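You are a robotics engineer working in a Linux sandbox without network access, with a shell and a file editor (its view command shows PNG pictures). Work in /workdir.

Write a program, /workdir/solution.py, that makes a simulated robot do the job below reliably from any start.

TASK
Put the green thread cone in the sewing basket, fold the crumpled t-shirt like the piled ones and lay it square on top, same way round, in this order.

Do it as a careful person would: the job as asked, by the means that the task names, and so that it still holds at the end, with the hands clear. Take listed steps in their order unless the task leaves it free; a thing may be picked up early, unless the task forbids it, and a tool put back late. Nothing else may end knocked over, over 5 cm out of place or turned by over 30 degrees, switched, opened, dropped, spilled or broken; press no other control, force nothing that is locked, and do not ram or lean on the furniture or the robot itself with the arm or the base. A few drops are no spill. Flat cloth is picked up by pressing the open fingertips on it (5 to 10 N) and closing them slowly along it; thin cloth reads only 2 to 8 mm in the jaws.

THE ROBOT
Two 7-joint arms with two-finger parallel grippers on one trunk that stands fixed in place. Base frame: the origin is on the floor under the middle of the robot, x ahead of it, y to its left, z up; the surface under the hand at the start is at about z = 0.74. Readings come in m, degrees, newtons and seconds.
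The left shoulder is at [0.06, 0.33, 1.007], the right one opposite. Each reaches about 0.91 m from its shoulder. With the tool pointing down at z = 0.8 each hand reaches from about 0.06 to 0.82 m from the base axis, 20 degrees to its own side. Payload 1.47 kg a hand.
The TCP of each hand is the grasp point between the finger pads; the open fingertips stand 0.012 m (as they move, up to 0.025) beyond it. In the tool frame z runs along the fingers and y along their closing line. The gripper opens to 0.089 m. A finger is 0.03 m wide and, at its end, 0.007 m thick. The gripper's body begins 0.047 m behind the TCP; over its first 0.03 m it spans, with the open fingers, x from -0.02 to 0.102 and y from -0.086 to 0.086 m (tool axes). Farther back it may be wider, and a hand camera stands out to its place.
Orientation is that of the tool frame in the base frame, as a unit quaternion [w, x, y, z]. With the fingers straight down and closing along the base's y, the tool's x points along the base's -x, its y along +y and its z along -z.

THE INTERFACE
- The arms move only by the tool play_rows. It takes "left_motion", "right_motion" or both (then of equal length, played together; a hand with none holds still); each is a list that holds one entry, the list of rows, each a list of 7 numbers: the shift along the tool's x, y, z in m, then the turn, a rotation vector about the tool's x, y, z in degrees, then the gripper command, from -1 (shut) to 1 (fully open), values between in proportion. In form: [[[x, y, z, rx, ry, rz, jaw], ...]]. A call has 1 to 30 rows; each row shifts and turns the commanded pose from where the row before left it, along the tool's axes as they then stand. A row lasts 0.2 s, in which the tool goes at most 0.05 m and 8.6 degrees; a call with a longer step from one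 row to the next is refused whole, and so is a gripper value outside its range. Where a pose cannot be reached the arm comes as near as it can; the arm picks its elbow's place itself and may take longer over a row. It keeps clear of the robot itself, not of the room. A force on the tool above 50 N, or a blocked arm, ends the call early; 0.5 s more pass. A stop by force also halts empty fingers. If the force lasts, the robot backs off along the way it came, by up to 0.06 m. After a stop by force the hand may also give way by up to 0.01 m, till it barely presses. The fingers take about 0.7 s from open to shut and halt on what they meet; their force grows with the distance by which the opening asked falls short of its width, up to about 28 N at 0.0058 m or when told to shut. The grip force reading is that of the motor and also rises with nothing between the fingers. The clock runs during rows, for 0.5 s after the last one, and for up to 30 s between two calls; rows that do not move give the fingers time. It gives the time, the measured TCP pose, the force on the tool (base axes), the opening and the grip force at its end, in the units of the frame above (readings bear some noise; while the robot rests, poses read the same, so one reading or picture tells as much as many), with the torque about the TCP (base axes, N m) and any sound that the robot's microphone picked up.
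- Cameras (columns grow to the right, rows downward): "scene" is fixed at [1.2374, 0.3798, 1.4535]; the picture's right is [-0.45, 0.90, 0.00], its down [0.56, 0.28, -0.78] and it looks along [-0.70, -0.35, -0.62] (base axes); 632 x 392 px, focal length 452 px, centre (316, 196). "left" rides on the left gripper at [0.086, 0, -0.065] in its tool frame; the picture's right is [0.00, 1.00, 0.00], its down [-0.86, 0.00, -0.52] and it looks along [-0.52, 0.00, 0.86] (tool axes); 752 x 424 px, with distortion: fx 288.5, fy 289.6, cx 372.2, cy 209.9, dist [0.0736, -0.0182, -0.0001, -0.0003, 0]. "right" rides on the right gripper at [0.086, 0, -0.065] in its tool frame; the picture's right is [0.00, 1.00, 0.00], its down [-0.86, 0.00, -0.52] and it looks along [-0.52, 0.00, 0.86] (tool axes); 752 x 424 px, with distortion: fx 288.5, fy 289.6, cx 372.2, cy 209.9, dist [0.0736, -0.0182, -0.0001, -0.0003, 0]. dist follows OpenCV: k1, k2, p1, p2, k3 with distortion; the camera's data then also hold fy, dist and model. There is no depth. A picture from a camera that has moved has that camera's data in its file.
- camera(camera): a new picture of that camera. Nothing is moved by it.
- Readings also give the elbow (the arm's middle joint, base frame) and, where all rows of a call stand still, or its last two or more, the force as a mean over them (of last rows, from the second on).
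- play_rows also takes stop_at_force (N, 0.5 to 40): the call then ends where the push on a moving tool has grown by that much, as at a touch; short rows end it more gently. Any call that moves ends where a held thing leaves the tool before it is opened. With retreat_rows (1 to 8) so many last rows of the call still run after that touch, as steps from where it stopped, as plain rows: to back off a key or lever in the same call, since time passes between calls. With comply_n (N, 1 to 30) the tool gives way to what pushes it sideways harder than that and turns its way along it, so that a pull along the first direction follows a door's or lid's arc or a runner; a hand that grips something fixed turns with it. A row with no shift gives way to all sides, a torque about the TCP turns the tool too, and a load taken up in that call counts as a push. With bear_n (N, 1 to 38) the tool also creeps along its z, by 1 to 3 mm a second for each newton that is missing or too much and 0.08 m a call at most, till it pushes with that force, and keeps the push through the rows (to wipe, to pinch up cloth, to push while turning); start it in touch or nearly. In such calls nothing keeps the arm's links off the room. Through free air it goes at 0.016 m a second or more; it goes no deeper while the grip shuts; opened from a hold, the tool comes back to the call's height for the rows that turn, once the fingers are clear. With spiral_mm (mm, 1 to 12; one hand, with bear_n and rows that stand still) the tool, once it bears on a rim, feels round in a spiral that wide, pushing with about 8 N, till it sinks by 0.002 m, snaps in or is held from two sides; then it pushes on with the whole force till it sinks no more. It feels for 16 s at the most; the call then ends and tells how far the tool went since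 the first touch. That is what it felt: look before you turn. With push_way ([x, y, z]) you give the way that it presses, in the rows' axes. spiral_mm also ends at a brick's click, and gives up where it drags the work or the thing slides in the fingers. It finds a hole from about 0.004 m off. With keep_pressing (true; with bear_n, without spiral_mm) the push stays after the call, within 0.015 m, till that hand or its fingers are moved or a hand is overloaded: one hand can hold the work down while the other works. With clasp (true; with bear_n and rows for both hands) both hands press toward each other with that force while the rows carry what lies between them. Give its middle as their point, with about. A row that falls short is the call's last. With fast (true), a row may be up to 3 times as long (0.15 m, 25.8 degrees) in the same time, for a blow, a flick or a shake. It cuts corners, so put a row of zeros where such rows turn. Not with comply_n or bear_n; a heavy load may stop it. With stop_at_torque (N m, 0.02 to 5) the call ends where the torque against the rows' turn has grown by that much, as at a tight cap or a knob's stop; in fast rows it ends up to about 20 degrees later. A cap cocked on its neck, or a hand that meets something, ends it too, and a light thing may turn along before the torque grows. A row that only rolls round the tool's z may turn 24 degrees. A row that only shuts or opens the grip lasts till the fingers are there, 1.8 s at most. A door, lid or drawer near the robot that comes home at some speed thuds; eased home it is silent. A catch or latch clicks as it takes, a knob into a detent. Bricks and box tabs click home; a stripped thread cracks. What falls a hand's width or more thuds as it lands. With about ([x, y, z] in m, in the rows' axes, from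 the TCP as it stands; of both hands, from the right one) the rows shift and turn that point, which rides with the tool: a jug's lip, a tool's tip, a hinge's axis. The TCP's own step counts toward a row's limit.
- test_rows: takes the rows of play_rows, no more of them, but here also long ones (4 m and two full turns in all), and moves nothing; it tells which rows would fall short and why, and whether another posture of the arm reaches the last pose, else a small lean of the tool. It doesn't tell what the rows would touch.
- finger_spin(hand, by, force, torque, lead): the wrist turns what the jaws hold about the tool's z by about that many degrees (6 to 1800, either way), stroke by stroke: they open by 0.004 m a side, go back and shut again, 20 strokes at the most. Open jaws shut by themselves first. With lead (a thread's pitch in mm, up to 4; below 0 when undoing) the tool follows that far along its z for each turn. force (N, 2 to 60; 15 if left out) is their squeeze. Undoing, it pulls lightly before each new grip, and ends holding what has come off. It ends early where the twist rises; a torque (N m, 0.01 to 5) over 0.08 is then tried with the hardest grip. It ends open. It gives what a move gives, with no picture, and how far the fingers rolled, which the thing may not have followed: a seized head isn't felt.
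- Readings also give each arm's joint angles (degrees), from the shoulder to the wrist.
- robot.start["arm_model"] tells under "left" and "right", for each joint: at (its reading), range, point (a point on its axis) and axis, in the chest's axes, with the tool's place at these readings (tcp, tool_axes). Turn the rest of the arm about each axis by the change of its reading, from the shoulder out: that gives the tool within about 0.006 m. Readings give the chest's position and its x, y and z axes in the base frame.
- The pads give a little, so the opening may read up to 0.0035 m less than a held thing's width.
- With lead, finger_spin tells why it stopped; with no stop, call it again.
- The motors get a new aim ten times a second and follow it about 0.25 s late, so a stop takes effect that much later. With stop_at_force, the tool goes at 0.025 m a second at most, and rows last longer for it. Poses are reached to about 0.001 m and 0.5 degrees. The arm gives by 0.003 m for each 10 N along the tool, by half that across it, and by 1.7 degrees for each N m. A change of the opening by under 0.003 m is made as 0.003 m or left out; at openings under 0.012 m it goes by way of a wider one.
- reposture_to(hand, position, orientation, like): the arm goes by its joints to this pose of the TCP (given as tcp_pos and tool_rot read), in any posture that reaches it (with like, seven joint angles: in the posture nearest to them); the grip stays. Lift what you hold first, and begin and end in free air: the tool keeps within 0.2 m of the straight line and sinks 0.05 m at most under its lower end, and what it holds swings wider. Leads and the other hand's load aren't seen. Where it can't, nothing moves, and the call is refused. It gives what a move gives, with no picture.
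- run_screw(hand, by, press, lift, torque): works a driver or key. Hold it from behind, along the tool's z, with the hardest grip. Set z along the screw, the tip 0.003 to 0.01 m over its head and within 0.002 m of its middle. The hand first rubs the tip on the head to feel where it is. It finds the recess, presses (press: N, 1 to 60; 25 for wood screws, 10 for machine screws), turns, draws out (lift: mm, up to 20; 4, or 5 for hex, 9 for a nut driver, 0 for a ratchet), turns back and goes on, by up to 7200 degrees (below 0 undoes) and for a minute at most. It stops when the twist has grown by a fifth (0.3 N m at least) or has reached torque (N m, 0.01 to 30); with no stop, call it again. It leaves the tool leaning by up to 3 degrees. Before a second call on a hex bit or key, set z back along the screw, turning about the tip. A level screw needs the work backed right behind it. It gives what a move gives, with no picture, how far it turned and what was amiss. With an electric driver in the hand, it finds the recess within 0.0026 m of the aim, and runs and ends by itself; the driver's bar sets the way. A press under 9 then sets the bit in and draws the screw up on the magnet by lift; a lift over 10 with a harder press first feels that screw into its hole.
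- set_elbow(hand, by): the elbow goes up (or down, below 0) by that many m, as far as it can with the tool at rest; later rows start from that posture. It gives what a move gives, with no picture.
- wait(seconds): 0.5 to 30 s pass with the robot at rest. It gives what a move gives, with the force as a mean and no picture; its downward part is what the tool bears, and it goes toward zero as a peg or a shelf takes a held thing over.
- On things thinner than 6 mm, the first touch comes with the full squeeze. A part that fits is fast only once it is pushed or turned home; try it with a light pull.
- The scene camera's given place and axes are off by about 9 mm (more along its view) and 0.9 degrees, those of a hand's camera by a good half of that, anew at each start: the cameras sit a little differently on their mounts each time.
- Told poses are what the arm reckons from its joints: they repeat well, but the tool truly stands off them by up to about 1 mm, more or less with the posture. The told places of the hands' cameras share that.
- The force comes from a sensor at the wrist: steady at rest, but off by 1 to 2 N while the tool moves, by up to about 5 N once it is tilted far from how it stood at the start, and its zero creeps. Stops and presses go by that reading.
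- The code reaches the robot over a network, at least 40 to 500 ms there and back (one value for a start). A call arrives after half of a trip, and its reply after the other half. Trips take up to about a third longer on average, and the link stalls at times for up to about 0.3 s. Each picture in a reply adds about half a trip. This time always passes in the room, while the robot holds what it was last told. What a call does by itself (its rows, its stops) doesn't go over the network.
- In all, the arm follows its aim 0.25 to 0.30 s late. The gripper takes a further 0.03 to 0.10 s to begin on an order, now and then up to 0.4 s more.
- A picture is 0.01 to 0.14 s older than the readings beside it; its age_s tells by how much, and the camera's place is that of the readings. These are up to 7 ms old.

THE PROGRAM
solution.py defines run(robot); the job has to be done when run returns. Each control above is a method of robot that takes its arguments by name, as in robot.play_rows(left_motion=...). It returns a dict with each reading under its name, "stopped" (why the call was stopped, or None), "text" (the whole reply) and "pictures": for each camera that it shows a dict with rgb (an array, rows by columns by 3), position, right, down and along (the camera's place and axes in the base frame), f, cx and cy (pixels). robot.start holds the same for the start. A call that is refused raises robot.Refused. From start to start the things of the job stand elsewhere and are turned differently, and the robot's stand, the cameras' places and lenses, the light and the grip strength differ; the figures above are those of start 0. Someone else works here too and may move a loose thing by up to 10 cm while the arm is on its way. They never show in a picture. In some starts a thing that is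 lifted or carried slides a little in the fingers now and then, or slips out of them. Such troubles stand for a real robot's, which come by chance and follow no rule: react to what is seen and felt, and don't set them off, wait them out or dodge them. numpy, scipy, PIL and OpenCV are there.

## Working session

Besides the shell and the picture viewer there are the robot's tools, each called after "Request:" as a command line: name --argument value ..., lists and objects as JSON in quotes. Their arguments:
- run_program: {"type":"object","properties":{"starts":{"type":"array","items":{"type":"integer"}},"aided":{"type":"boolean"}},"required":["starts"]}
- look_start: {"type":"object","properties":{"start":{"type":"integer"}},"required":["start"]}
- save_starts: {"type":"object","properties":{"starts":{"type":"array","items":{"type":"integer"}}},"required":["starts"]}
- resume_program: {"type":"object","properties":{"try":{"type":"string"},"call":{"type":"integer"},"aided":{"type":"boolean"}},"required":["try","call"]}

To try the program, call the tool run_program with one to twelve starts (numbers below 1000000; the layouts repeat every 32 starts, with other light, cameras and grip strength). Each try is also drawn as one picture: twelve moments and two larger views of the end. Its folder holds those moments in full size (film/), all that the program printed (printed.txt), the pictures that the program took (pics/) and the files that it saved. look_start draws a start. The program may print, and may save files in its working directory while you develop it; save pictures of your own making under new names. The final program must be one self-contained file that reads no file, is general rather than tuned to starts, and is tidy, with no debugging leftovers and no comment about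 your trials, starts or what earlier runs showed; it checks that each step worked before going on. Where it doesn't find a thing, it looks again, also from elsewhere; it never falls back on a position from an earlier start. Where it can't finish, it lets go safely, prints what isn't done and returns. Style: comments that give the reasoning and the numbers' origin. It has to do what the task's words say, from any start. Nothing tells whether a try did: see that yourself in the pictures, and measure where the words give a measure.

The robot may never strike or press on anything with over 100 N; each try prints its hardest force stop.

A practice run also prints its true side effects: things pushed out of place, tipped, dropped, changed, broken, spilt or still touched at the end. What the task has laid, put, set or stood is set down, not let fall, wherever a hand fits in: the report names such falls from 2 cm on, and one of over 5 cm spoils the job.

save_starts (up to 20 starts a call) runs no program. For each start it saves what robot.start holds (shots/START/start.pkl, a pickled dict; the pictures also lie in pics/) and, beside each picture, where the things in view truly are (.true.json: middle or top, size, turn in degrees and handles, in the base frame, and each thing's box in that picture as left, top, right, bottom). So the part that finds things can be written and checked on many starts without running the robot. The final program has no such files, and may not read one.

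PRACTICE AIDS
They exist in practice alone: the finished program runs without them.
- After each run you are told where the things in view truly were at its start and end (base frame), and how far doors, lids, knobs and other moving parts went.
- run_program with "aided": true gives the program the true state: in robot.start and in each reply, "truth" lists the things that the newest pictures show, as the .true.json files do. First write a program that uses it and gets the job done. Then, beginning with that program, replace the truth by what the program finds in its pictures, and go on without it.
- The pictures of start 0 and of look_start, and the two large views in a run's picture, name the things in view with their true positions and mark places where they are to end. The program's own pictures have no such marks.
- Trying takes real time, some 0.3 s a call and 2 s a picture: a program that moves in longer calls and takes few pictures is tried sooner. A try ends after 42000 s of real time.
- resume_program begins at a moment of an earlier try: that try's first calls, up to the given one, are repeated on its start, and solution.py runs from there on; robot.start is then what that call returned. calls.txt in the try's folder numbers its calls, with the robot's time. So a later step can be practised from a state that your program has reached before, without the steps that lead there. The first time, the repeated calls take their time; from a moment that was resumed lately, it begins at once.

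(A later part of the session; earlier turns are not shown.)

```bash
cd /workdir; ls; wc -l src/*.py; cat dev/build.sh; cat src/a_core.py src/b_see.py
```

```text
dev
pics
runs
shots
solution.py
src
start0
   331 src/a_core.py
   199 src/b_see.py
   225 src/c_shirt.py
   395 src/d_bench.py
   127 src/e_cone.py
   231 src/f_spread.py
   133 src/g_fold.py
   378 src/h_stack.py
  2019 total
cd /workdir && cat src/[a-h]_*.py dev/aid.py dev/variants.py $1 > solution.py
"""Put the thread cone in the basket, then spread, fold and pile the t-shirt."""
import itertools
from contextlib import suppress

import cv2
import numpy as np
from scipy.ndimage import gaussian_filter1d
from scipy.optimize import least_squares
from scipy.spatial import cKDTree
from scipy.spatial.transform import Rotation

HANDS = ("left", "right")
SIDE = {"left": 1.0, "right": -1.0}
OTHER = {"left": "right", "right": "left"}
SHOULDER = {h: np.array([0.06, 0.33 * SIDE[h], 1.007]) for h in HANDS}
OPEN = 0.089          # widest opening of the jaws
TIP = 0.025           # fingertips beyond the TCP at openings under about 0.05 m
# The arm, from robot.start["arm_model"]: the wrist centre lies 0.247 m behind
# the TCP and 0.076 m to the side of the tool's axis. Stretched out it is
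# 0.649 m from the shoulder, folded up 0.14 m; a margin is kept at both ends.
WRIST_BACK, WRIST_SIDE, SPAN_MIN, SPAN_MAX = 0.247, 0.076, 0.21, 0.625
UPPER_ARM, FOREARM = 0.298, 0.351


class Trouble(Exception):
    """A step did not work out; the caller may look again and retry."""


# ------------------------------------------------------------------ geometry

def unit(v):
    v = np.asarray(v, float)
    return v / max(np.linalg.norm(v), 1e-9)


def perp(v):
    """v turned a quarter turn to the left."""
    return np.array([-v[1], v[0]])


def heading(v):
    return np.degrees(np.arctan2(v[1], v[0]))


def direction(degrees):
    return np.array([np.cos(np.radians(degrees)), np.sin(np.radians(degrees))])


def dist(a, b):
    return float(np.linalg.norm(np.subtract(a, b)))


def wrap(degrees):
    return (degrees + 180.0) % 360.0 - 180.0


# A pose is seven numbers: the point between the fingertips (x, y, z), the lean
# of the fingers from straight down toward +x and +y and the yaw (degrees), and
# the opening. At yaw 180 the jaws close along y and the camera is on the far
# side; that is also the middle of the last joint's range.
XY, Z, LEAN, YAW, GAP = slice(0, 2), 2, slice(3, 5), 5, 6


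def pose(xy, z, yaw, lean=(0.0, 0.0), gap=0.0):
    return np.array([xy[0], xy[1], z, lean[0], lean[1], yaw, gap], float)


def changed(s, xy=None, z=None, yaw=None, lean=None, gap=None):
    s = s.copy()
    for part, value in ((XY, xy), (Z, z), (YAW, yaw), (LEAN, lean), (GAP, gap)):
        if value is not None:
            s[part] = value
    return s


def tilt(lean):
    return cv2.Rodrigues(np.radians([lean[1], -lean[0], 0.0]))[0]


def axes(s):
    """The tool's axes as columns."""
    c, n = direction(s[YAW])
    return tilt(s[LEAN]) @ np.array([[-c, -n, 0.0], [-n, c, 0.0], [0.0, 0.0, -1.0]])


def tcp(s):
    return s[:3] - TIP * axes(s)[:, 2]


def backed(s, by):
    """The pose drawn back along the fingers."""
    s = s.copy()
    s[:3] -= by * axes(s)[:, 2]
    return s


def azimuth(hand, s):
    """The way that the arm points, seen from above."""
    return heading((backed(s, WRIST_BACK)[:3] - SHOULDER[hand])[:2])


def span(hand, s):
    """Distance from the shoulder to the wrist centre."""
    along = axes(s)[:, 2]
    w = s[:3] - (TIP + WRIST_BACK) * along - SHOULDER[hand]
    ahead = w @ along
    return float(np.hypot(ahead, np.linalg.norm(w - ahead * along) - WRIST_SIDE))


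def reachable(hand, s):
    return SPAN_MIN <= span(hand, s) <= SPAN_MAX


def within_reach(hand, s):
    """The pose, its fingers leant away from (or toward) the shoulder as far as the reach asks, or as far as helps."""
    out = unit(s[XY] - SHOULDER[hand][:2])
    sign = 1.0 if span(hand, s) > SPAN_MAX else -1.0
    for extra in np.arange(0.0, 80.0, 2.0):
        t = changed(s, lean=s[LEAN] + sign * extra * out)
        if reachable(hand, t):
            break
    return t


def far_out(hand, xy, z):
    """Whether a hand would have to lean by more than 70 degrees to get to a place."""
    return span(hand, pose(xy, z, 180.0, 70 * unit(xy - SHOULDER[hand][:2]))) > SPAN_MAX - 0.005


def yaw_strain(hand, s):
    """Roughly the last joint's angle; it ends at 175 degrees either way."""
    return abs(s[YAW] - 180.0 - azimuth(hand, s))


def yaws_closing_along(hand, xy, way):
    """The yaws, nearest to the middle of the range first, at which the jaws close along way."""
    middle = 180.0 + heading(np.asarray(xy) - SHOULDER[hand][:2])
    first = middle + wrap(2 * (heading(way) - 90.0 - middle)) / 2
    second = first + (180.0 if first < middle else -180.0)
    return [yaw for yaw in (first, second) if abs(yaw - middle) < 155.0]


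def finger_drop(s):
    """How far the lowest corner of a finger (0.03 m wide, 0.007 m thick) is under the pose's point."""
    R = axes(s)
    return 0.015 * abs(R[2, 0]) + (s[GAP] / 2 + 0.007) * abs(R[2, 1])


def tip_retreat(gap):
    """The fingers swing on links 0.055 m long: fully open, their tips stand 0.013 m farther back than TIP says."""
    return 0.055 - np.sqrt(0.055 ** 2 - (gap / 2 - 0.009) ** 2)


def hand_points(s):
    """Corners of the fingertips, then of the knuckles, the gripper's body and its camera, from the data sheet."""
    outer, half = s[GAP] / 2 + 0.007, 0.05 + s[GAP] * 0.4
    corners = [(x, y, TIP) for x in (-0.012, 0.012) for y in (-outer, outer)]
    corners += [(x, y, -0.02) for x in (-0.015, 0.015) for y in (-outer - 0.014, outer + 0.014)]
    corners += [(x, y, -0.047) for x in (-0.02, 0.03) for y in (-half, 0.0, half)]
    corners += [(x, y, z) for x in (0.065, 0.102) for y in (-0.022, 0.022) for z in (-0.047, -0.085)]
    return tcp(s) + np.array(corners) @ axes(s).T


# The hand as a chain of balls in the tool's axes: x, y, z and radius.
HAND_BALLS = np.array([(0, 0, 0.01, 0.022), (0, 0, -0.03, 0.03), (0, 0.04, -0.07, 0.032), (0, -0.04, -0.07, 0.032),
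                       (0.085, 0, -0.068, 0.03), (0.06, 0, -0.12, 0.025), (0, 0, -0.12, 0.055),
                       (0, 0, -0.18, 0.055), (0, 0, -0.25, 0.06)])


def arm_balls(hand, s):
    """Middles and radii of balls that cover hand and forearm, with the elbow up."""
    R, point = axes(s), tcp(s)
    wrist = point - WRIST_BACK * R[:, 2]
    back = SHOULDER[hand] - wrist
    wrist = wrist + WRIST_SIDE * unit(back - (back @ R[:, 2]) * R[:, 2])
    out, length = unit(wrist - SHOULDER[hand]), np.clip(dist(wrist, SHOULDER[hand]), 0.1, 0.645)
    ahead = (UPPER_ARM ** 2 - FOREARM ** 2 + length ** 2) / (2 * length)
    rise = np.sqrt(max(UPPER_ARM ** 2 - ahead ** 2, 0.0))
    elbow = SHOULDER[hand] + ahead * out + rise * unit((0, 0, 1) - out[2] * out)
    middles = np.vstack([point + HAND_BALLS[:, :3] @ R.T, np.linspace(wrist, elbow, 6)])
    return middles, np.r_[HAND_BALLS[:, 3], [0.06] * 6]


def wrist_bend(hand, s):
    """How far the fingers bend down from the forearm. For its offsets, the wrist's joint is straight at about 20."""
    wrist, elbow = arm_balls(hand, s)[0][[-6, -1]]
    forearm, fingers = unit(wrist - elbow), axes(s)[:, 2]
    return np.degrees(np.arccos(forearm @ fingers)) * np.sign(np.cross(forearm, fingers)[:2] @ direction(azimuth(hand, s) + 90))


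def gap_between(a, b):
    """Free space between two sets of balls."""
    return float((np.linalg.norm(a[0][:, None] - b[0][None], axis=2) - a[1][:, None] - b[1][None]).min())


# -------------------------------------------------------------------- motion

class Arms:
    """Moves the hands through poses and keeps track of what was commanded."""

    def __init__(self, robot):
        self.robot = robot
        self.reading = robot.start
        self.at = {}
        for hand in HANDS:
            self.at[hand] = self.measured(hand, self.width(hand) if self.width(hand) > 0.012 else 0.0)

    @property
    def time(self):
        return self.reading["time"]

    def joint(self, hand, number):
        return self.reading[hand + "_joint angles"][number - 1]

    def width(self, hand):
        return self.reading[hand + "_gripper_width"]

    def force(self, hand):
        return np.array(self.reading[hand + "_force"], float)

    def holds(self, hand):
        """Empty jaws read 0.0000 m when shut, the thinnest hold of cloth 0.0015 m."""
        return self.at[hand][GAP] == 0.0 and self.width(hand) > 0.0006

    def measured(self, hand, gap):
        w, x, y, z = self.reading[hand + "_tool_rot"]
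        R = Rotation.from_quat([x, y, z, w]).as_matrix()
        along = R[:, 2]
        lean = unit(along[:2]) * np.degrees(np.arctan2(np.hypot(*along[:2]), -along[2]))
        tip = np.array(self.reading[hand + "_tcp_pos"]) + TIP * along
        s = pose(tip, tip[2], heading(-(tilt(lean).T @ R)[:2, 0]), lean, gap)
        # Of the yaws that differ by whole turns, the last joint tells the true one.
        near = 180.0 + azimuth(hand, s) + SIDE[hand] * self.joint(hand, 7)
        s[YAW] = near + wrap(s[YAW] - near)
        return s

    def order(self, control, **arguments):
        try:
            self.reading = control(**arguments)
        except self.robot.Refused as refusal:
            raise Trouble(str(refusal))

    def picture(self, camera):
        return self.robot.camera(camera=camera)["pictures"][camera]

    def steps(self, paths, step, turn):
        """Poses for each row; both hands pass their waypoints together."""
        rows = {h: [self.at[h]] for h in paths}
        for goals in zip(*paths.values()):
            moves = {h: goal - rows[h][-1] for h, goal in zip(paths, goals)}
            count = 1
            for move in moves.values():
                angle = np.hypot(np.linalg.norm(move[LEAN]), move[YAW]) + 0.3 * np.linalg.norm(move[LEAN])
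                length = np.linalg.norm(move[:3]) + TIP * np.radians(np.linalg.norm(move[LEAN]))
                count = max(count, int(np.ceil(max(length / step, angle / turn) - 1e-6)))
            for hand, move in moves.items():
                first = rows[hand][-1]
                rows[hand] += [first + move * k / count for k in range(1, count + 1)]
        return rows

    @staticmethod
    def encode(poses):
        rows = []
        for a, b in zip(poses, poses[1:]):
            R = axes(a)
            spin = np.degrees(Rotation.from_matrix(R.T @ axes(b)).as_rotvec())
            jaw = np.clip(2 * b[GAP] / OPEN - 1, -1, 1)
            rows.append([float(v) for v in (*(R.T @ (tcp(b) - tcp(a))), *spin, jaw)])
        return [rows]

    def apart(self, **paths):
        """The least free space between the arms on these paths."""
        rows = self.steps(paths, 0.04, 20.0)
        count = len(next(iter(rows.values())))
        left, right = (rows.get(h, [self.at[h]] * count)[1:] for h in HANDS)
        return min(gap_between(arm_balls("left", a), arm_balls("right", b)) for a, b in zip(left, right))

    def feasible(self, **paths):
        """Whether the arms stay apart on these paths and the robot finds no fault with them."""
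        if self.apart(**paths) < 0.005:
            return False
        rows = self.steps(paths, 0.12, 30.0)
        try:
            reply = self.robot.test_rows(**{h + "_motion": self.encode(r[:31]) for h, r in rows.items()})
        except self.robot.Refused:
            return False
        return "short" not in reply["text"]

    def move(self, step=0.045, turn=8.0, touch=None, **paths):
        """Play the paths. With touch (N) a contact ends the move, and True is returned."""
        rows = self.steps(paths, step, turn)
        count = len(next(iter(rows.values()))) - 1
        options = {"stop_at_force": touch} if touch else {}
        for first in range(0, count, 30):
            part = {h: r[first:first + 31] for h, r in rows.items()}
            self.order(self.robot.play_rows, **{h + "_motion": self.encode(r) for h, r in part.items()}, **options)
            stopped = self.reading["stopped"]
            short = "out of reach" in self.reading["text"]
            for hand, poses in part.items():
                gap = poses[-1][GAP]
                if stopped or short:
                    gap = min(poses, key=lambda s: dist(tcp(s), self.reading[hand + "_tcp_pos"]))[GAP]
                self.at[hand] = self.measured(hand, gap) if stopped or short else poses[-1]
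            if stopped and touch and "as much as was asked" in stopped:
                return True
            if stopped:
                raise Trouble(stopped)
            if short and any(dist(self.at[h][:3], p[-1][:3]) > 0.008 for h, p in part.items()):
                raise Trouble("an arm fell short of its goal")
        return False

    def untwist(self, hand):
        """With the upper arm upright, joints 1 and 3 drift against each other, and in time run into their ends."""
        s = self.at[hand]
        if abs(self.joint(hand, 3)) > 18:
            self.reset(hand, s)
        # Quite upright, the two joints share one axis and can't be told apart; 0.1 m nearer they can.
        nearer = changed(s, xy=s[XY] + 0.1 * unit(SHOULDER[hand][:2] - s[XY]))
        if abs(self.joint(hand, 3)) > 30 and reachable(hand, nearer) and self.apart(**{hand: [nearer]}) > 0.03:
            self.reset(hand, nearer)
            self.move(**{hand: [s]})

    def reset(self, hand, s):
        """Go to a pose by the joints, into the plain posture: elbow up, wrist untwisted."""
        x, y, z, w = Rotation.from_matrix(axes(s)).as_quat()
        like = [-SIDE[hand] * azimuth(hand, s), -10.0, 0.0, 115.0, 0.0, 70.0,
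                SIDE[hand] * (s[YAW] - 180.0 - azimuth(hand, s))]
        self.order(self.robot.reposture_to, hand=hand, position=[float(v) for v in tcp(s)],
                   orientation=[float(v) for v in (w, x, y, z)], like=[float(v) for v in like])
        gap = self.at[hand][GAP]
        self.at[hand] = self.measured(hand, gap) if self.reading["stopped"] else changed(s, gap=gap)


# -------------------------------------------------------------------- seeing

CELL = 0.002          # side of a cell in the maps of the table; about a pixel from 0.55 m up
ORIGIN = np.array([0.08, -1.05])
SHAPE = (560, 1050)   # cells along x and along y: everything that the arms can get near

# Hue (degrees), least saturation and least brightness (of 255). In pictures
# under all lights the shirts had hue 31-45 and saturation over 165, the table
# saturation under 90.
YELLOW, BLUE, GREEN, RED = (28, 56, 128, 45), (192, 225, 95, 50), (95, 165, 80, 22), (-15, 22, 125, 110)


def to_cell(xy):
    """OpenCV's (column, row) of a place in the maps."""
    return ((np.asarray(xy) - ORIGIN) / CELL)[..., ::-1]


def to_place(cell):
    return np.asarray(cell, float)[..., ::-1] * CELL + ORIGIN


def filled(*polygons):
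    mask = np.zeros(SHAPE, np.uint8)
    for polygon in polygons:
        cv2.fillPoly(mask, [np.round(to_cell(polygon) * 8).astype(np.int32)], 1, shift=3)
    return mask > 0


def morph(mask, operation, radius):
    size = 2 * int(round(radius / CELL)) + 1
    disc = cv2.getStructuringElement(cv2.MORPH_ELLIPSE, (size, size))
    return cv2.morphologyEx(mask.astype(np.uint8), operation, disc) > 0


def outlines(mask, least_area):
    """Outer outlines in the base frame, the largest first, each running anticlockwise seen from above."""
    found = cv2.findContours(mask.astype(np.uint8), cv2.RETR_EXTERNAL, cv2.CHAIN_APPROX_NONE)[0]
    found = [to_place(c[:, 0]) for c in found if cv2.contourArea(c) * CELL ** 2 >= least_area]
    found = [c if cv2.contourArea(c.astype(np.float32), True) > 0 else c[::-1] for c in found]
    return sorted(found, key=area, reverse=True)


def area(polygon):
    return cv2.contourArea(np.asarray(polygon, np.float32))


def middle(polygon):
    m = cv2.moments(np.asarray(polygon, np.float32))
    return np.array([m["m10"], m["m01"]]) / m["m00"]


def depth_in(polygon, xy):
    """Distance from a place to the polygon's edge; below zero outside."""
    return cv2.pointPolygonTest(np.asarray(polygon, np.float32), (float(xy[0]), float(xy[1])), True)


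def box_around(polygon):
    """Middle, way of the long side, length and width of the smallest box round a polygon."""
    centre, (a, b), angle = cv2.minAreaRect(np.asarray(polygon, np.float32) * 1000)
    way = direction(angle if a >= b else angle + 90)
    return np.array(centre) / 1000, way, max(a, b) / 1000, min(a, b) / 1000


def rectangle(centre, way, length, width):
    return np.array([centre + i * way * length / 2 + j * perp(way) * width / 2
                     for i, j in ((1, 1), (-1, 1), (-1, -1), (1, -1))])


def coloured(rgb, colour):
    low, high, saturation, brightness = colour
    hsv = cv2.cvtColor(rgb, cv2.COLOR_RGB2HSV_FULL)
    hue = (hsv[..., 0] * (360 / 256) - low) % 360
    return (hue <= high - low) & (hsv[..., 1] >= saturation) & (hsv[..., 2] >= brightness)


class View:
    """A picture with its camera. fix is the camera's shift and turn on its mount, in its own axes."""

    def __init__(self, picture, fix=np.zeros(6)):
        self.picture = picture
        self.rgb = cv2.GaussianBlur(np.ascontiguousarray(picture["rgb"]), (0, 0), 0.7)
        self.K = np.array([[picture["f"], 0, picture["cx"]], [0, picture.get("fy", picture["f"]), picture["cy"]],
                           [0, 0, 1.0]])
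        self.lens = np.array(picture.get("dist", np.zeros(5)), float)
        self.mount(fix)

    def mount(self, fix):
        told = np.array([self.picture[k] for k in ("right", "down", "along")], float).T
        self.position = np.array(self.picture["position"], float) + told @ fix[:3]
        self.axes = told @ cv2.Rodrigues(np.array(fix[3:], float))[0]

    def pixels(self, points):
        local = (np.asarray(points, float) - self.position) @ self.axes
        ahead = local[..., 2]
        x, y = (local[..., i] / np.maximum(ahead, 1e-3) for i in (0, 1))
        r2 = x * x + y * y
        k1, k2, p1, p2, k3 = self.lens
        gain = 1 + r2 * (k1 + r2 * (k2 + r2 * k3))
        u = self.K[0, 0] * (x * gain + 2 * p1 * x * y + p2 * (r2 + 2 * x * x)) + self.K[0, 2]
        v = self.K[1, 1] * (y * gain + p1 * (r2 + 2 * y * y) + 2 * p2 * x * y) + self.K[1, 2]
        # Far outside the picture the lens formula folds back on itself.
        return np.where((r2 < 3.0)[..., None], np.stack([u, v], -1), -1000.0)

    def rays(self, pixels):
        flat = cv2.undistortPoints(np.asarray(pixels, float).reshape(-1, 1, 2), self.K, self.lens)[:, 0]
        return np.c_[flat, np.ones(len(flat))] @ self.axes.T

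    def places(self, pixels, z):
        """Where the pixels' rays meet the level z."""
        rays = self.rays(pixels)
        return self.position[:2] + rays[:, :2] * ((z - self.position[2]) / np.minimum(rays[:, 2:], -1e-3))

    def map(self, z, window=np.s_[:SHAPE[0], :SHAPE[1]]):
        """The picture laid on the level z, black where the camera doesn't see."""
        rows, columns = np.mgrid[window]
        points = np.stack([rows * CELL + ORIGIN[0], columns * CELL + ORIGIN[1], np.full(rows.shape, z)], -1)
        return cv2.remap(self.rgb, self.pixels(points).astype(np.float32), None, cv2.INTER_LINEAR)

    def shows(self, outline, z):
        """Whether an outline is whole: it runs neither along the picture's border nor along a black finger."""
        u, v = self.pixels(np.c_[outline, np.full(len(outline), z)]).T
        rows, columns = self.rgb.shape[:2]
        if u.min() < 5 or v.min() < 5 or u.max() > columns - 6 or v.max() > rows - 6:
            return False
        black = cv2.dilate((self.rgb.max(2) < 45).astype(np.uint8), np.ones((11, 11)))
        return (black[v.astype(int), u.astype(int)] * (v > 0.6 * rows)).sum() < 6

    def blobs(self, colour, least):
        """The pixels of each patch of a colour."""
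        count, labels, stats, _ = cv2.connectedComponentsWithStats(coloured(self.rgb, colour).astype(np.uint8))
        return [np.argwhere(labels == k)[:, ::-1].astype(float) for k in range(1, count) if stats[k, 4] >= least]

    def spot(self, colour, near, within):
        """The middle pixel of the largest patch of a colour within so many m of a point, or None."""
        aim = self.pixels(near)
        reach = within * self.K[0, 0] / dist(near, self.position)
        close = [b for b in self.blobs(colour, 8) if dist(b.mean(0), aim) < reach]
        return max(close, key=len).mean(0) if close else None


def relief(views, xy, levels):
    """Maps of the heights and of the colours, free of parallax, within 0.17 m of a place.

    Laid on a cell's true level, views from different sides show the same grain and creases round it."""
    column, row = to_cell(xy).astype(int)
    window = np.s_[row - 85:row + 85, column - 85:column + 85]

    def blurred(image, cells=2.3):
        return cv2.GaussianBlur(image, (0, 0), cells)

    likeness, colours = [], []
    for z in levels:
        maps = [view.map(z, window) for view in views]
        grains = [grey - blurred(grey) for grey in (np.log(rgb.sum(2) + 30.0) for rgb in maps)]
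        # 2e-5 is about the square of the camera's noise.
        strengths = [np.sqrt(blurred(grain ** 2) + 2e-5) for grain in grains]
        alike = sum(blurred(a * b) / (p * q) for (a, p), (b, q) in itertools.combinations(zip(grains, strengths), 2))
        likeness.append(blurred(alike, 1.2))
        colours.append(maps[len(maps) // 2])
    best = np.argmax(likeness, 0)
    heights, rgb = np.zeros(SHAPE), np.zeros((*SHAPE, 3), np.uint8)
    heights[window], rgb[window] = levels[best], np.take_along_axis(np.array(colours), best[None, ..., None], 0)[0]
    return heights, rgb


def near_edge(rgb, xy):
    """The x of the table's near edge: going from a place toward the robot, where the pale, smooth top ends."""
    column, row = to_cell(xy).astype(int)
    band = np.ascontiguousarray(rgb[:row, column - 150:column + 150])
    hsv = cv2.cvtColor(band, cv2.COLOR_RGB2HSV_FULL)
    pale = (hsv[..., 1] < 110) & (hsv[..., 2] > 70)
    level = np.median(hsv[-60:, :, 2][pale[-60:]])
    top = pale & (hsv[..., 2] > 0.78 * level)
    for colour in (YELLOW, BLUE, GREEN):
        top |= coloured(band, colour)
    off = np.nonzero(top.mean(1) < 0.45)[0]
    return ORIGIN[0] + CELL * (off[-1] if len(off) else 0)


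def patches(rgb, colour, least_area):
    """Outlines of a colour in a map; specks are dropped, and seams and shadows closed."""
    mask = morph(coloured(rgb, colour), cv2.MORPH_CLOSE, 0.004)
    return outlines(morph(mask, cv2.MORPH_OPEN, 0.004), least_area)


def mark_on(rgb, outline, colour, least):
    """The middle of what is printed in a colour within an outline, if it has so many cells."""
    cells = np.argwhere(coloured(rgb, colour) & morph(filled(outline), cv2.MORPH_DILATE, 0.01))
    return to_place(np.median(cells, 0)[::-1]) if len(cells) >= least else None


def words_on(rgb, outline):
    """The middle of the lettering. Its thin green strokes blur into the yellow: they are just the greenest cells."""
    cells = np.argwhere(morph(filled(outline), cv2.MORPH_ERODE, 0.014)
                        & (cv2.cvtColor(rgb, cv2.COLOR_RGB2HSV_FULL)[..., 1] > 110))
    red, green, _ = rgb[tuple(cells.T)].T + 1.0
    return to_place(np.median(cells[np.argsort(green / red)[-100:]], 0)[::-1])
```

```bash
cd /workdir; cat src/c_shirt.py src/e_cone.py
```

```text
# ----------------------------------------------------------------- the shirt

# The flat shirt as the hand camera measures it, in m from the middle of the hem
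# (up the shirt, across it): hem corner, armpit, the cuff's two corners, neck.
HEM, ARMPIT, CUFF, SLEEVE, NECK = np.array([(0.0, 0.153), (0.251, 0.155), (0.234, 0.189), (0.309, 0.236),
                                            (0.426, 0.055)])
LENGTH = NECK[0]
FLOWER = np.array([0.304, 0.0])
PATTERN = np.array([p * (1, -1) for p in (HEM, ARMPIT, CUFF, SLEEVE, NECK)] + [NECK, SLEEVE, CUFF, ARMPIT, HEM])


def sampled(polygon, step):
    """Evenly spaced points round an anticlockwise polygon, and their outward normals."""
    closed = np.vstack([polygon, polygon[:1]])
    run = np.r_[0, np.cumsum(np.linalg.norm(np.diff(closed, axis=0), axis=1))]
    at = np.arange(step / 2, run[-1], step)
    points = np.stack([np.interp(at, run, closed[:, i]) for i in (0, 1)], 1)
    along = np.roll(points, -1, 0) - np.roll(points, 1, 0)
    along /= np.maximum(np.linalg.norm(along, axis=1, keepdims=True), 1e-9)
    return points, along[:, ::-1] * (1, -1)


class Frame:
    """Places on the table by their distance from an origin, along a way and to its left."""

    def __init__(self, origin, angle):
        self.origin, self.angle = np.array(origin, float), wrap(angle)
        self.up = direction(angle)
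        self.left = perp(self.up)

    def turned(self, local):
        return np.asarray(local, float) @ np.array([self.up, self.left])

    def place(self, local):
        return self.origin + self.turned(local)

    def local(self, xy):
        return (np.asarray(xy, float) - self.origin) @ np.array([self.up, self.left]).T


class Corner:
    """A corner of the cloth's outline. share is the part of a disc round it that is cloth: 1/4 at a right angle."""

    def __init__(self, xy, inward, share):
        self.xy, self.inward, self.share = xy, inward, share
        self.held = xy + 0.014 * inward       # half a finger's width in: the middle of a pinch on it


class Cloth:
    """The shirt as it lies: its outline and, if it shows, the red dot of its print."""

    def __init__(self, outline, dot):
        self.outline, self.dot = outline, dot
        self.points, self.normals = sampled(gaussian_filter1d(outline, 1.5, axis=0, mode="wrap"), 0.004)
        self.inside = to_place(np.argwhere(filled(outline)[::2, ::2])[:, ::-1] * 2)
        radius = 0.03
        near = cKDTree(self.inside).query_ball_point(self.points, radius)
        self.shares = np.array([len(n) for n in near]) * (2 * CELL) ** 2 / (np.pi * radius ** 2)
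        self.inwards = np.array([unit(self.inside[n].mean(0) - p) for n, p in zip(near, self.points)])

    def corner(self, way, near=None, within=np.inf):
        """The corner that stands out farthest along a way, within a distance of a place; or None."""
        merit = self.points @ unit(way) - 0.15 * self.shares
        if near is not None:
            merit[np.linalg.norm(self.points - near, axis=1) > within] = -np.inf
        i = np.argmax(merit)
        if np.isinf(merit[i]) or (near is not None and self.shares[i] > 0.44):
            return None
        return self.corner_at(i)

    def extremes(self):
        """The two corners farthest apart, and the one that lies farthest from the line between them."""
        apart = np.linalg.norm(self.points[:, None] - self.points[None], axis=2)
        a, b = self.points[list(np.unravel_index(np.argmax(apart), apart.shape))]
        aside = max((self.corner(side * perp(b - a)) for side in (1, -1)), key=lambda c: abs((c.xy - a) @ perp(b - a)))
        return self.corner(a - b), self.corner(b - a), aside

    def corner_at(self, i):
        return Corner(self.points[i], self.inwards[i], self.shares[i])

    def sharpest(self):
        """Corners on all sides, the sharpest first: a heap's sharp corners are true ones, its round ones folds."""
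        return sorted((self.corner(direction(angle)) for angle in range(0, 360, 45)), key=lambda corner: corner.share)

    def sleeves(self):
        """Likely tips of sleeves, the surest first. An armpit makes a notch, with the sleeve on its short side."""
        points, count = self.points, len(self.points)
        hull = np.sort(cv2.convexHull(points.astype(np.float32), returnPoints=False)[:, 0])
        found = []
        for first, last in zip(hull, np.r_[hull[1:], hull[0] + count]):
            bay = points[np.arange(first, last + 1) % count]
            depths = (bay - bay[0]) @ perp(unit(bay[-1] - bay[0]))
            notch = bay[np.argmax(depths)]
            end, onward = min((first, -1), (last, 1), key=lambda e: dist(points[e[0] % count], notch))
            if depths.max() > 0.02 and dist(points[end % count], notch) < 0.13:
                # The corner beside the notch may be the cuff's lower one; the tip is sharper and up to 0.11 m on.
                near = (end + onward * np.arange(-3, 28)) % count
                tip = near[np.argmin(self.shares[near] + 0.0008 * np.arange(len(near)))]
                found.append((depths.max(), notch, self.corner_at(tip)))
        return [(notch, tip) for _, notch, tip in sorted(found, key=lambda sleeve: -sleeve[0])]


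class Band:
    """Folded cloth between two long edges that run about along a frame.

    Its own frame starts in the middle of the end behind. bulge is how far any cloth stands out beside the edges."""

    def __init__(self, cloth, frame):
        local, facing = frame.local(cloth.points), cloth.normals @ frame.left
        low, high = local[:, 0].min(), local[:, 0].max()
        inner = (local[:, 0] > low + 0.02) & (local[:, 0] < high - 0.04)
        edges = [local[inner & (side * facing > 0.7)] for side in (1, -1)]
        if min(map(len, edges)) < 15:
            raise Trouble("the folded shirt has no straight edges")
        left, right = (np.polyfit(*edge.T, 1) for edge in edges)
        slope, offset = (left + right) / 2
        frame = Frame(frame.place((low, offset + slope * low)), frame.angle + np.degrees(np.arctan(slope)))
        local = frame.local(cloth.points)
        end = np.median(local[(local[:, 0] < 0.04) & (abs(local[:, 1]) < 0.065), 0])
        self.frame = Frame(frame.place((end, 0)), frame.angle)
        self.length, self.width = local[:, 0].max() - end, np.polyval(left - right, (low + high) / 2)
        self.bulge = abs(local[:, 1]).max() - self.width / 2
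        self.centre = self.frame.place((self.length / 2, 0))


class Fit:
    """The flat pattern laid over the cloth so that as much of its edge as possible runs along the cloth's."""

    STEP = 0.008
    points, normals = sampled(PATTERN, STEP)

    def __init__(self, cloth, guess=None):
        self.cloth = cloth
        # An edge point counts as near only if it also faces the same way.
        self.tree = cKDTree(np.c_[cloth.points, 0.015 * cloth.normals])
        self.frame = max((self.refined(frame) for frame in ([guess] if guess else self.guesses())), key=self.score)
        self.on_edge = self.nearest(self.frame)[0] < 0.011

    def guesses(self):
        """Each pair of like-facing edge points votes for a place of the pattern, at each of 72 angles."""
        centre = np.array([0.55 * LENGTH, 0.0])
        low = middle(self.cloth.outline) - 0.3
        votes = []
        for angle in range(0, 360, 5):
            frame = Frame((0, 0), angle)
            i, j = np.nonzero(frame.turned(self.normals) @ self.cloth.normals.T > 0.94)
            cells = (self.cloth.points[j] - frame.turned(self.points - centre)[i] - low) / 0.01
            count = np.histogram2d(*cells.T, bins=60, range=[(0, 60)] * 2)[0].astype(np.float32)
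            count = cv2.GaussianBlur(count, (0, 0), 0.8)
            peaks = np.argwhere((count == cv2.dilate(count, np.ones((5, 5)))) & (count > 0.6 * count.max()))
            votes += [(count[tuple(p)], low + 0.01 * (p + 0.5) - frame.turned(centre), angle) for p in peaks]
        votes.sort(key=lambda vote: -vote[0])
        return [Frame(origin, angle) for _, origin, angle in votes[:60]]

    def nearest(self, frame):
        return self.tree.query(np.c_[frame.place(self.points), 0.015 * frame.turned(self.normals)])

    def refined(self, frame):
        for reach in (0.016, 0.013, 0.010, 0.008, 0.008):
            apart, j = self.nearest(frame)
            weight = 1 / (1 + (apart / reach) ** 4)
            arm, normal = frame.turned(self.points), frame.turned(self.normals)
            A = np.c_[normal, arm[:, 0] * normal[:, 1] - arm[:, 1] * normal[:, 0]]
            miss = ((self.cloth.points[j] - frame.origin - arm) * normal).sum(1)
            step = np.linalg.solve(A.T @ (A * weight[:, None]) + np.diag([0.5, 0.5, 0.02]), A.T @ (miss * weight))
            frame = Frame(frame.origin + step[:2], frame.angle + np.degrees(step[2]))
        return frame

    def area_outside(self, frame):
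        """Cloth more than 0.01 m outside of the pattern, in square metres."""
        local = frame.local(self.cloth.inside[::4])
        apart, j = cKDTree(self.points).query(local)
        out = (apart > 0.01) & (((local - self.points[j]) * self.normals[j]).sum(1) > 0)
        return out.sum() * 4 * (2 * CELL) ** 2

    def shows_print(self, frame):
        return self.cloth.dot is not None and dist(self.cloth.dot, frame.place(FLOWER)) < 0.03

    def score(self, frame):
        edge = (1 / (1 + (self.nearest(frame)[0] / 0.01) ** 4)).sum() * self.STEP
        return edge - 15 * self.area_outside(frame) + 0.15 * self.shows_print(frame)

    def share(self, where):
        """The part of the pattern's edge, where a condition on (up, across) holds, that was found."""
        return self.on_edge[where(*self.points.T)].mean()

    def face_up(self):
        """Whether the front is on top; None if the chest is not spread out enough to tell."""
        chest = self.frame.place([FLOWER + (0.06, 0.0), FLOWER + (0.0, 0.05), FLOWER - (0.0, 0.05)])
        if min(depth_in(self.cloth.outline, p) for p in chest) < 0.0:
            return None
        return True if self.shows_print(self.frame) else False if self.cloth.dot is None else None

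    def hem_corner(self, side):
        return self.cloth.corner(self.frame.turned((-1, side)), self.frame.place(HEM * (1, side)), 0.05)

    def sleeve_tip(self, side):
        return self.cloth.corner(self.frame.turned((0.35, side)), self.frame.place(SLEEVE * (1, side)), 0.07)

    def outermost(self, side):
        """The tip of a sleeve, or of what shows of it if it is tucked in."""
        up, across = self.frame.local(self.cloth.points).T
        merit = np.where((up > 0.29) & (up < 0.345), side * across + 0.35 * up, -np.inf)
        return self.cloth.corner_at(np.argmax(merit))

    def side_edge(self, side, low, high):
        """How far out the cloth's edge lies on one side, at each of its points between two lengths from the hem."""
        up, across = self.frame.local(self.cloth.points).T
        return side * across[(up > low) & (up < high) & (side * across > 0.03)
                             & (side * self.cloth.normals @ self.frame.left > 0.5)]

    def side_share(self, side, low, high):
        return self.share(lambda up, across: (up > low) & (up < high) & (side * across > 0.05))

    def shows_hem(self):
        """Folded front to back, the shirt has a straight end of the same width, but no sleeves stand out."""
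        return (self.share(lambda up, across: up < 0.002) > 0.7 and np.ptp(self.cloth.points @ self.frame.left) > 0.36
                and min(self.side_share(side, 0.002, 0.1) for side in (1, -1)) > 0.7)

    def shows_sleeves(self):
        """One sleeve and its shoulder in full are enough to tell where the other one's tip is."""
        return self.score(self.frame) > 0.55 and (
            max(self.side_share(side, CUFF[0], LENGTH) for side in (1, -1)) > 0.55 or self.shows_hem())


# ------------------------------------------------------------------ the cone

class ConeJob:
    def __init__(self, bench):
        self.bench, self.arms = bench, bench.arms

    def see(self, view):
        """Place of the cone in a picture, and its way if it looks long from there; or None."""
        bench, z = self.bench, self.bench.table + 0.035
        for blob in sorted(view.blobs(GREEN, 40), key=len, reverse=True):
            places = view.places(blob, z)
            centre, way, length, width = box_around(places)
            # Seen from above it is 0.048 m across, from the side 0.07 m long; walls and lettering are neither.
            if 0.025 < width < 0.075 and length < 0.17 and bench.edge - 0.03 < centre[0] < bench.edge + 0.7:
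                return places.mean(0), way if length > 1.35 * width else None
        return None

    def find(self):
        """Search the table, then look straight down on the cone: only a lying one looks long from there."""
        bench = self.bench
        for shift in ((-0.08, -0.1), (0.0, 0.3), (0.0, -0.4), (0.2, 0.0), (-0.2, 0.0)):
            place = bench.centre + shift
            found = self.see(bench.look(nearer_hand(place), place, 0.66))
            for _ in range(3):
                if found is None:
                    break
                place = found[0]
                found = self.see(bench.look(nearer_hand(place), place, 0.36))
                if found and dist(found[0], place) < 0.025:
                    return found
        raise Trouble("the thread cone is not to be seen")

    def grips(self, hand, xy, way):
        """Grips round the middle of a standing cone or across a lying one, with the fingers clear of the shirt."""
        bench = self.bench
        if way is not None:
            options = bench.grips(hand, xy, perp(way), 0.075, bench.table + 0.004, slack=0)
        else:
            options = bench.grips(hand, xy, perp(xy - SHOULDER[hand][:2]), 0.075, bench.table + 0.022, slack=90)

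        def on_shirt(s):
            return self.shirt is not None and max(depth_in(self.shirt.outline, p) for p in hand_points(s)[:4]) > -0.005

        return sorted((s for _, s in options if np.linalg.norm(s[LEAN]) <= 30), key=on_shirt)

    def setting_down(self, hand, grip, xy, goal):
        """The grip carried from xy to a goal. It may turn about the vertical only, so the cone stays upright."""
        options = []
        for turn in range(-120, 121, 15):
            frame = Frame(goal, turn)
            s = changed(grip, xy=frame.place(grip[XY] - xy), yaw=grip[YAW] + turn, lean=frame.turned(grip[LEAN]))
            if all(reachable(hand, changed(s, z=s[Z] + lift)) for lift in (0.0, 0.09)) and yaw_strain(hand, s) < 140:
                options.append(s)
        return min(options, key=lambda s: yaw_strain(hand, s), default=None)

    def plan(self, xy, way):
        """Hand, grip and goal: the basket if one hand reaches both, else a free place that both hands reach."""
        bench = self.bench
        goals = [middle(bench.basket)]
        between = [np.array([x, y]) for x in np.arange(bench.edge + 0.06, 0.62, 0.02) for y in np.arange(-0.2, 0.3, 0.02)]
        things = [outline for outline, _ in bench.obstacles()] + ([self.shirt.outline] if self.shirt else [])
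        between = [p for p in between if max(depth_in(outline, p) for outline in things) < -0.055]
        goals += sorted(between, key=lambda p: max(dist(p, SHOULDER[h][:2]) for h in HANDS))[:5]
        for goal in goals:
            for hand in HANDS:
                for grip in self.grips(hand, xy, way)[:6]:
                    high = changed(grip, z=grip[Z] + 0.09)
                    if reachable(hand, high) and self.setting_down(hand, grip, xy, goal) is not None:
                        return hand, grip, goal
        raise Trouble("the thread cone is out of reach")

    def carry(self, xy, way):
        bench, arms = self.bench, self.arms
        hand, grip, goal = self.plan(xy, way)
        into_basket = depth_in(bench.basket, goal) > 0
        # 0.09 m takes the fingertips over the cone, and the cone's foot over the heap and the basket's rim.
        above = changed(grip, z=grip[Z] + 0.09)
        bench.go_alone(hand, above)
        found = self.see(bench.view(hand))
        if found is None or dist(found[0], xy) > 0.022:
            raise Trouble("the thread cone has moved")
        arms.move(step=0.03, **{hand: [changed(grip, z=grip[Z] + 0.07)]})
        if arms.move(touch=8.0, **{hand: [grip]}):
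            raise Trouble("the fingers met something on their way down")
        arms.move(**{hand: [changed(grip, gap=0.0)]})
        if arms.width(hand) < 0.015:
            raise Trouble("the hand missed the thread cone")
        down = self.setting_down(hand, changed(grip, gap=0.0), xy, goal)
        arms.move(step=0.03, **{hand: [changed(above, gap=0.0), changed(down, z=above[Z])]})
        if into_basket:
            self.follow_basket(hand, down)
            down = changed(down, xy=arms.at[hand][XY])
        if arms.width(hand) < 0.015:
            raise Trouble("the thread cone slipped out of the fingers")
        arms.move(step=0.02, **{hand: [changed(down, z=down[Z] + 0.03)]})
        arms.move(touch=3.0, **{hand: [changed(down, z=down[Z] - 0.012)]})
        loose = changed(arms.at[hand], gap=arms.width(hand) + 0.025)
        arms.move(step=0.03, **{hand: [loose] * 3 + [changed(loose, z=above[Z] + 0.01)]})

    def follow_basket(self, hand, down):
        """From above the basket: see that it is still there, and go after it if it isn't."""
        bench, was = self.bench, middle(self.bench.basket)
        view = bench.view(hand)
        blobs = view.blobs(BLUE, 300)
        if blobs:
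            seen = box_around(view.places(np.vstack(blobs), bench.table + BASKET_HEIGHT))[0]
            # The fingers hide its near part, which shifts what is seen of it by up to 0.03 m.
            if dist(seen, was) > 0.035:
                bench.basket = bench.basket + seen - was
                self.arms.move(step=0.03, **{hand: [changed(self.arms.at[hand], xy=down[XY] + seen - was)]})

    def run(self):
        bench = self.bench
        self.shirt = bench.look_at_cloth(height=0.02)
        for _ in range(10):
            try:
                xy, way = self.find()
                if depth_in(bench.basket, xy) > -0.1:
                    bench.see_basket(bench.look("left", middle(bench.basket), 0.5))
                if depth_in(bench.basket, xy) > 0.015:
                    return
                self.carry(xy, way)
            except Trouble:
                bench.let_go()
        raise Trouble("the thread cone is not in the basket")
```

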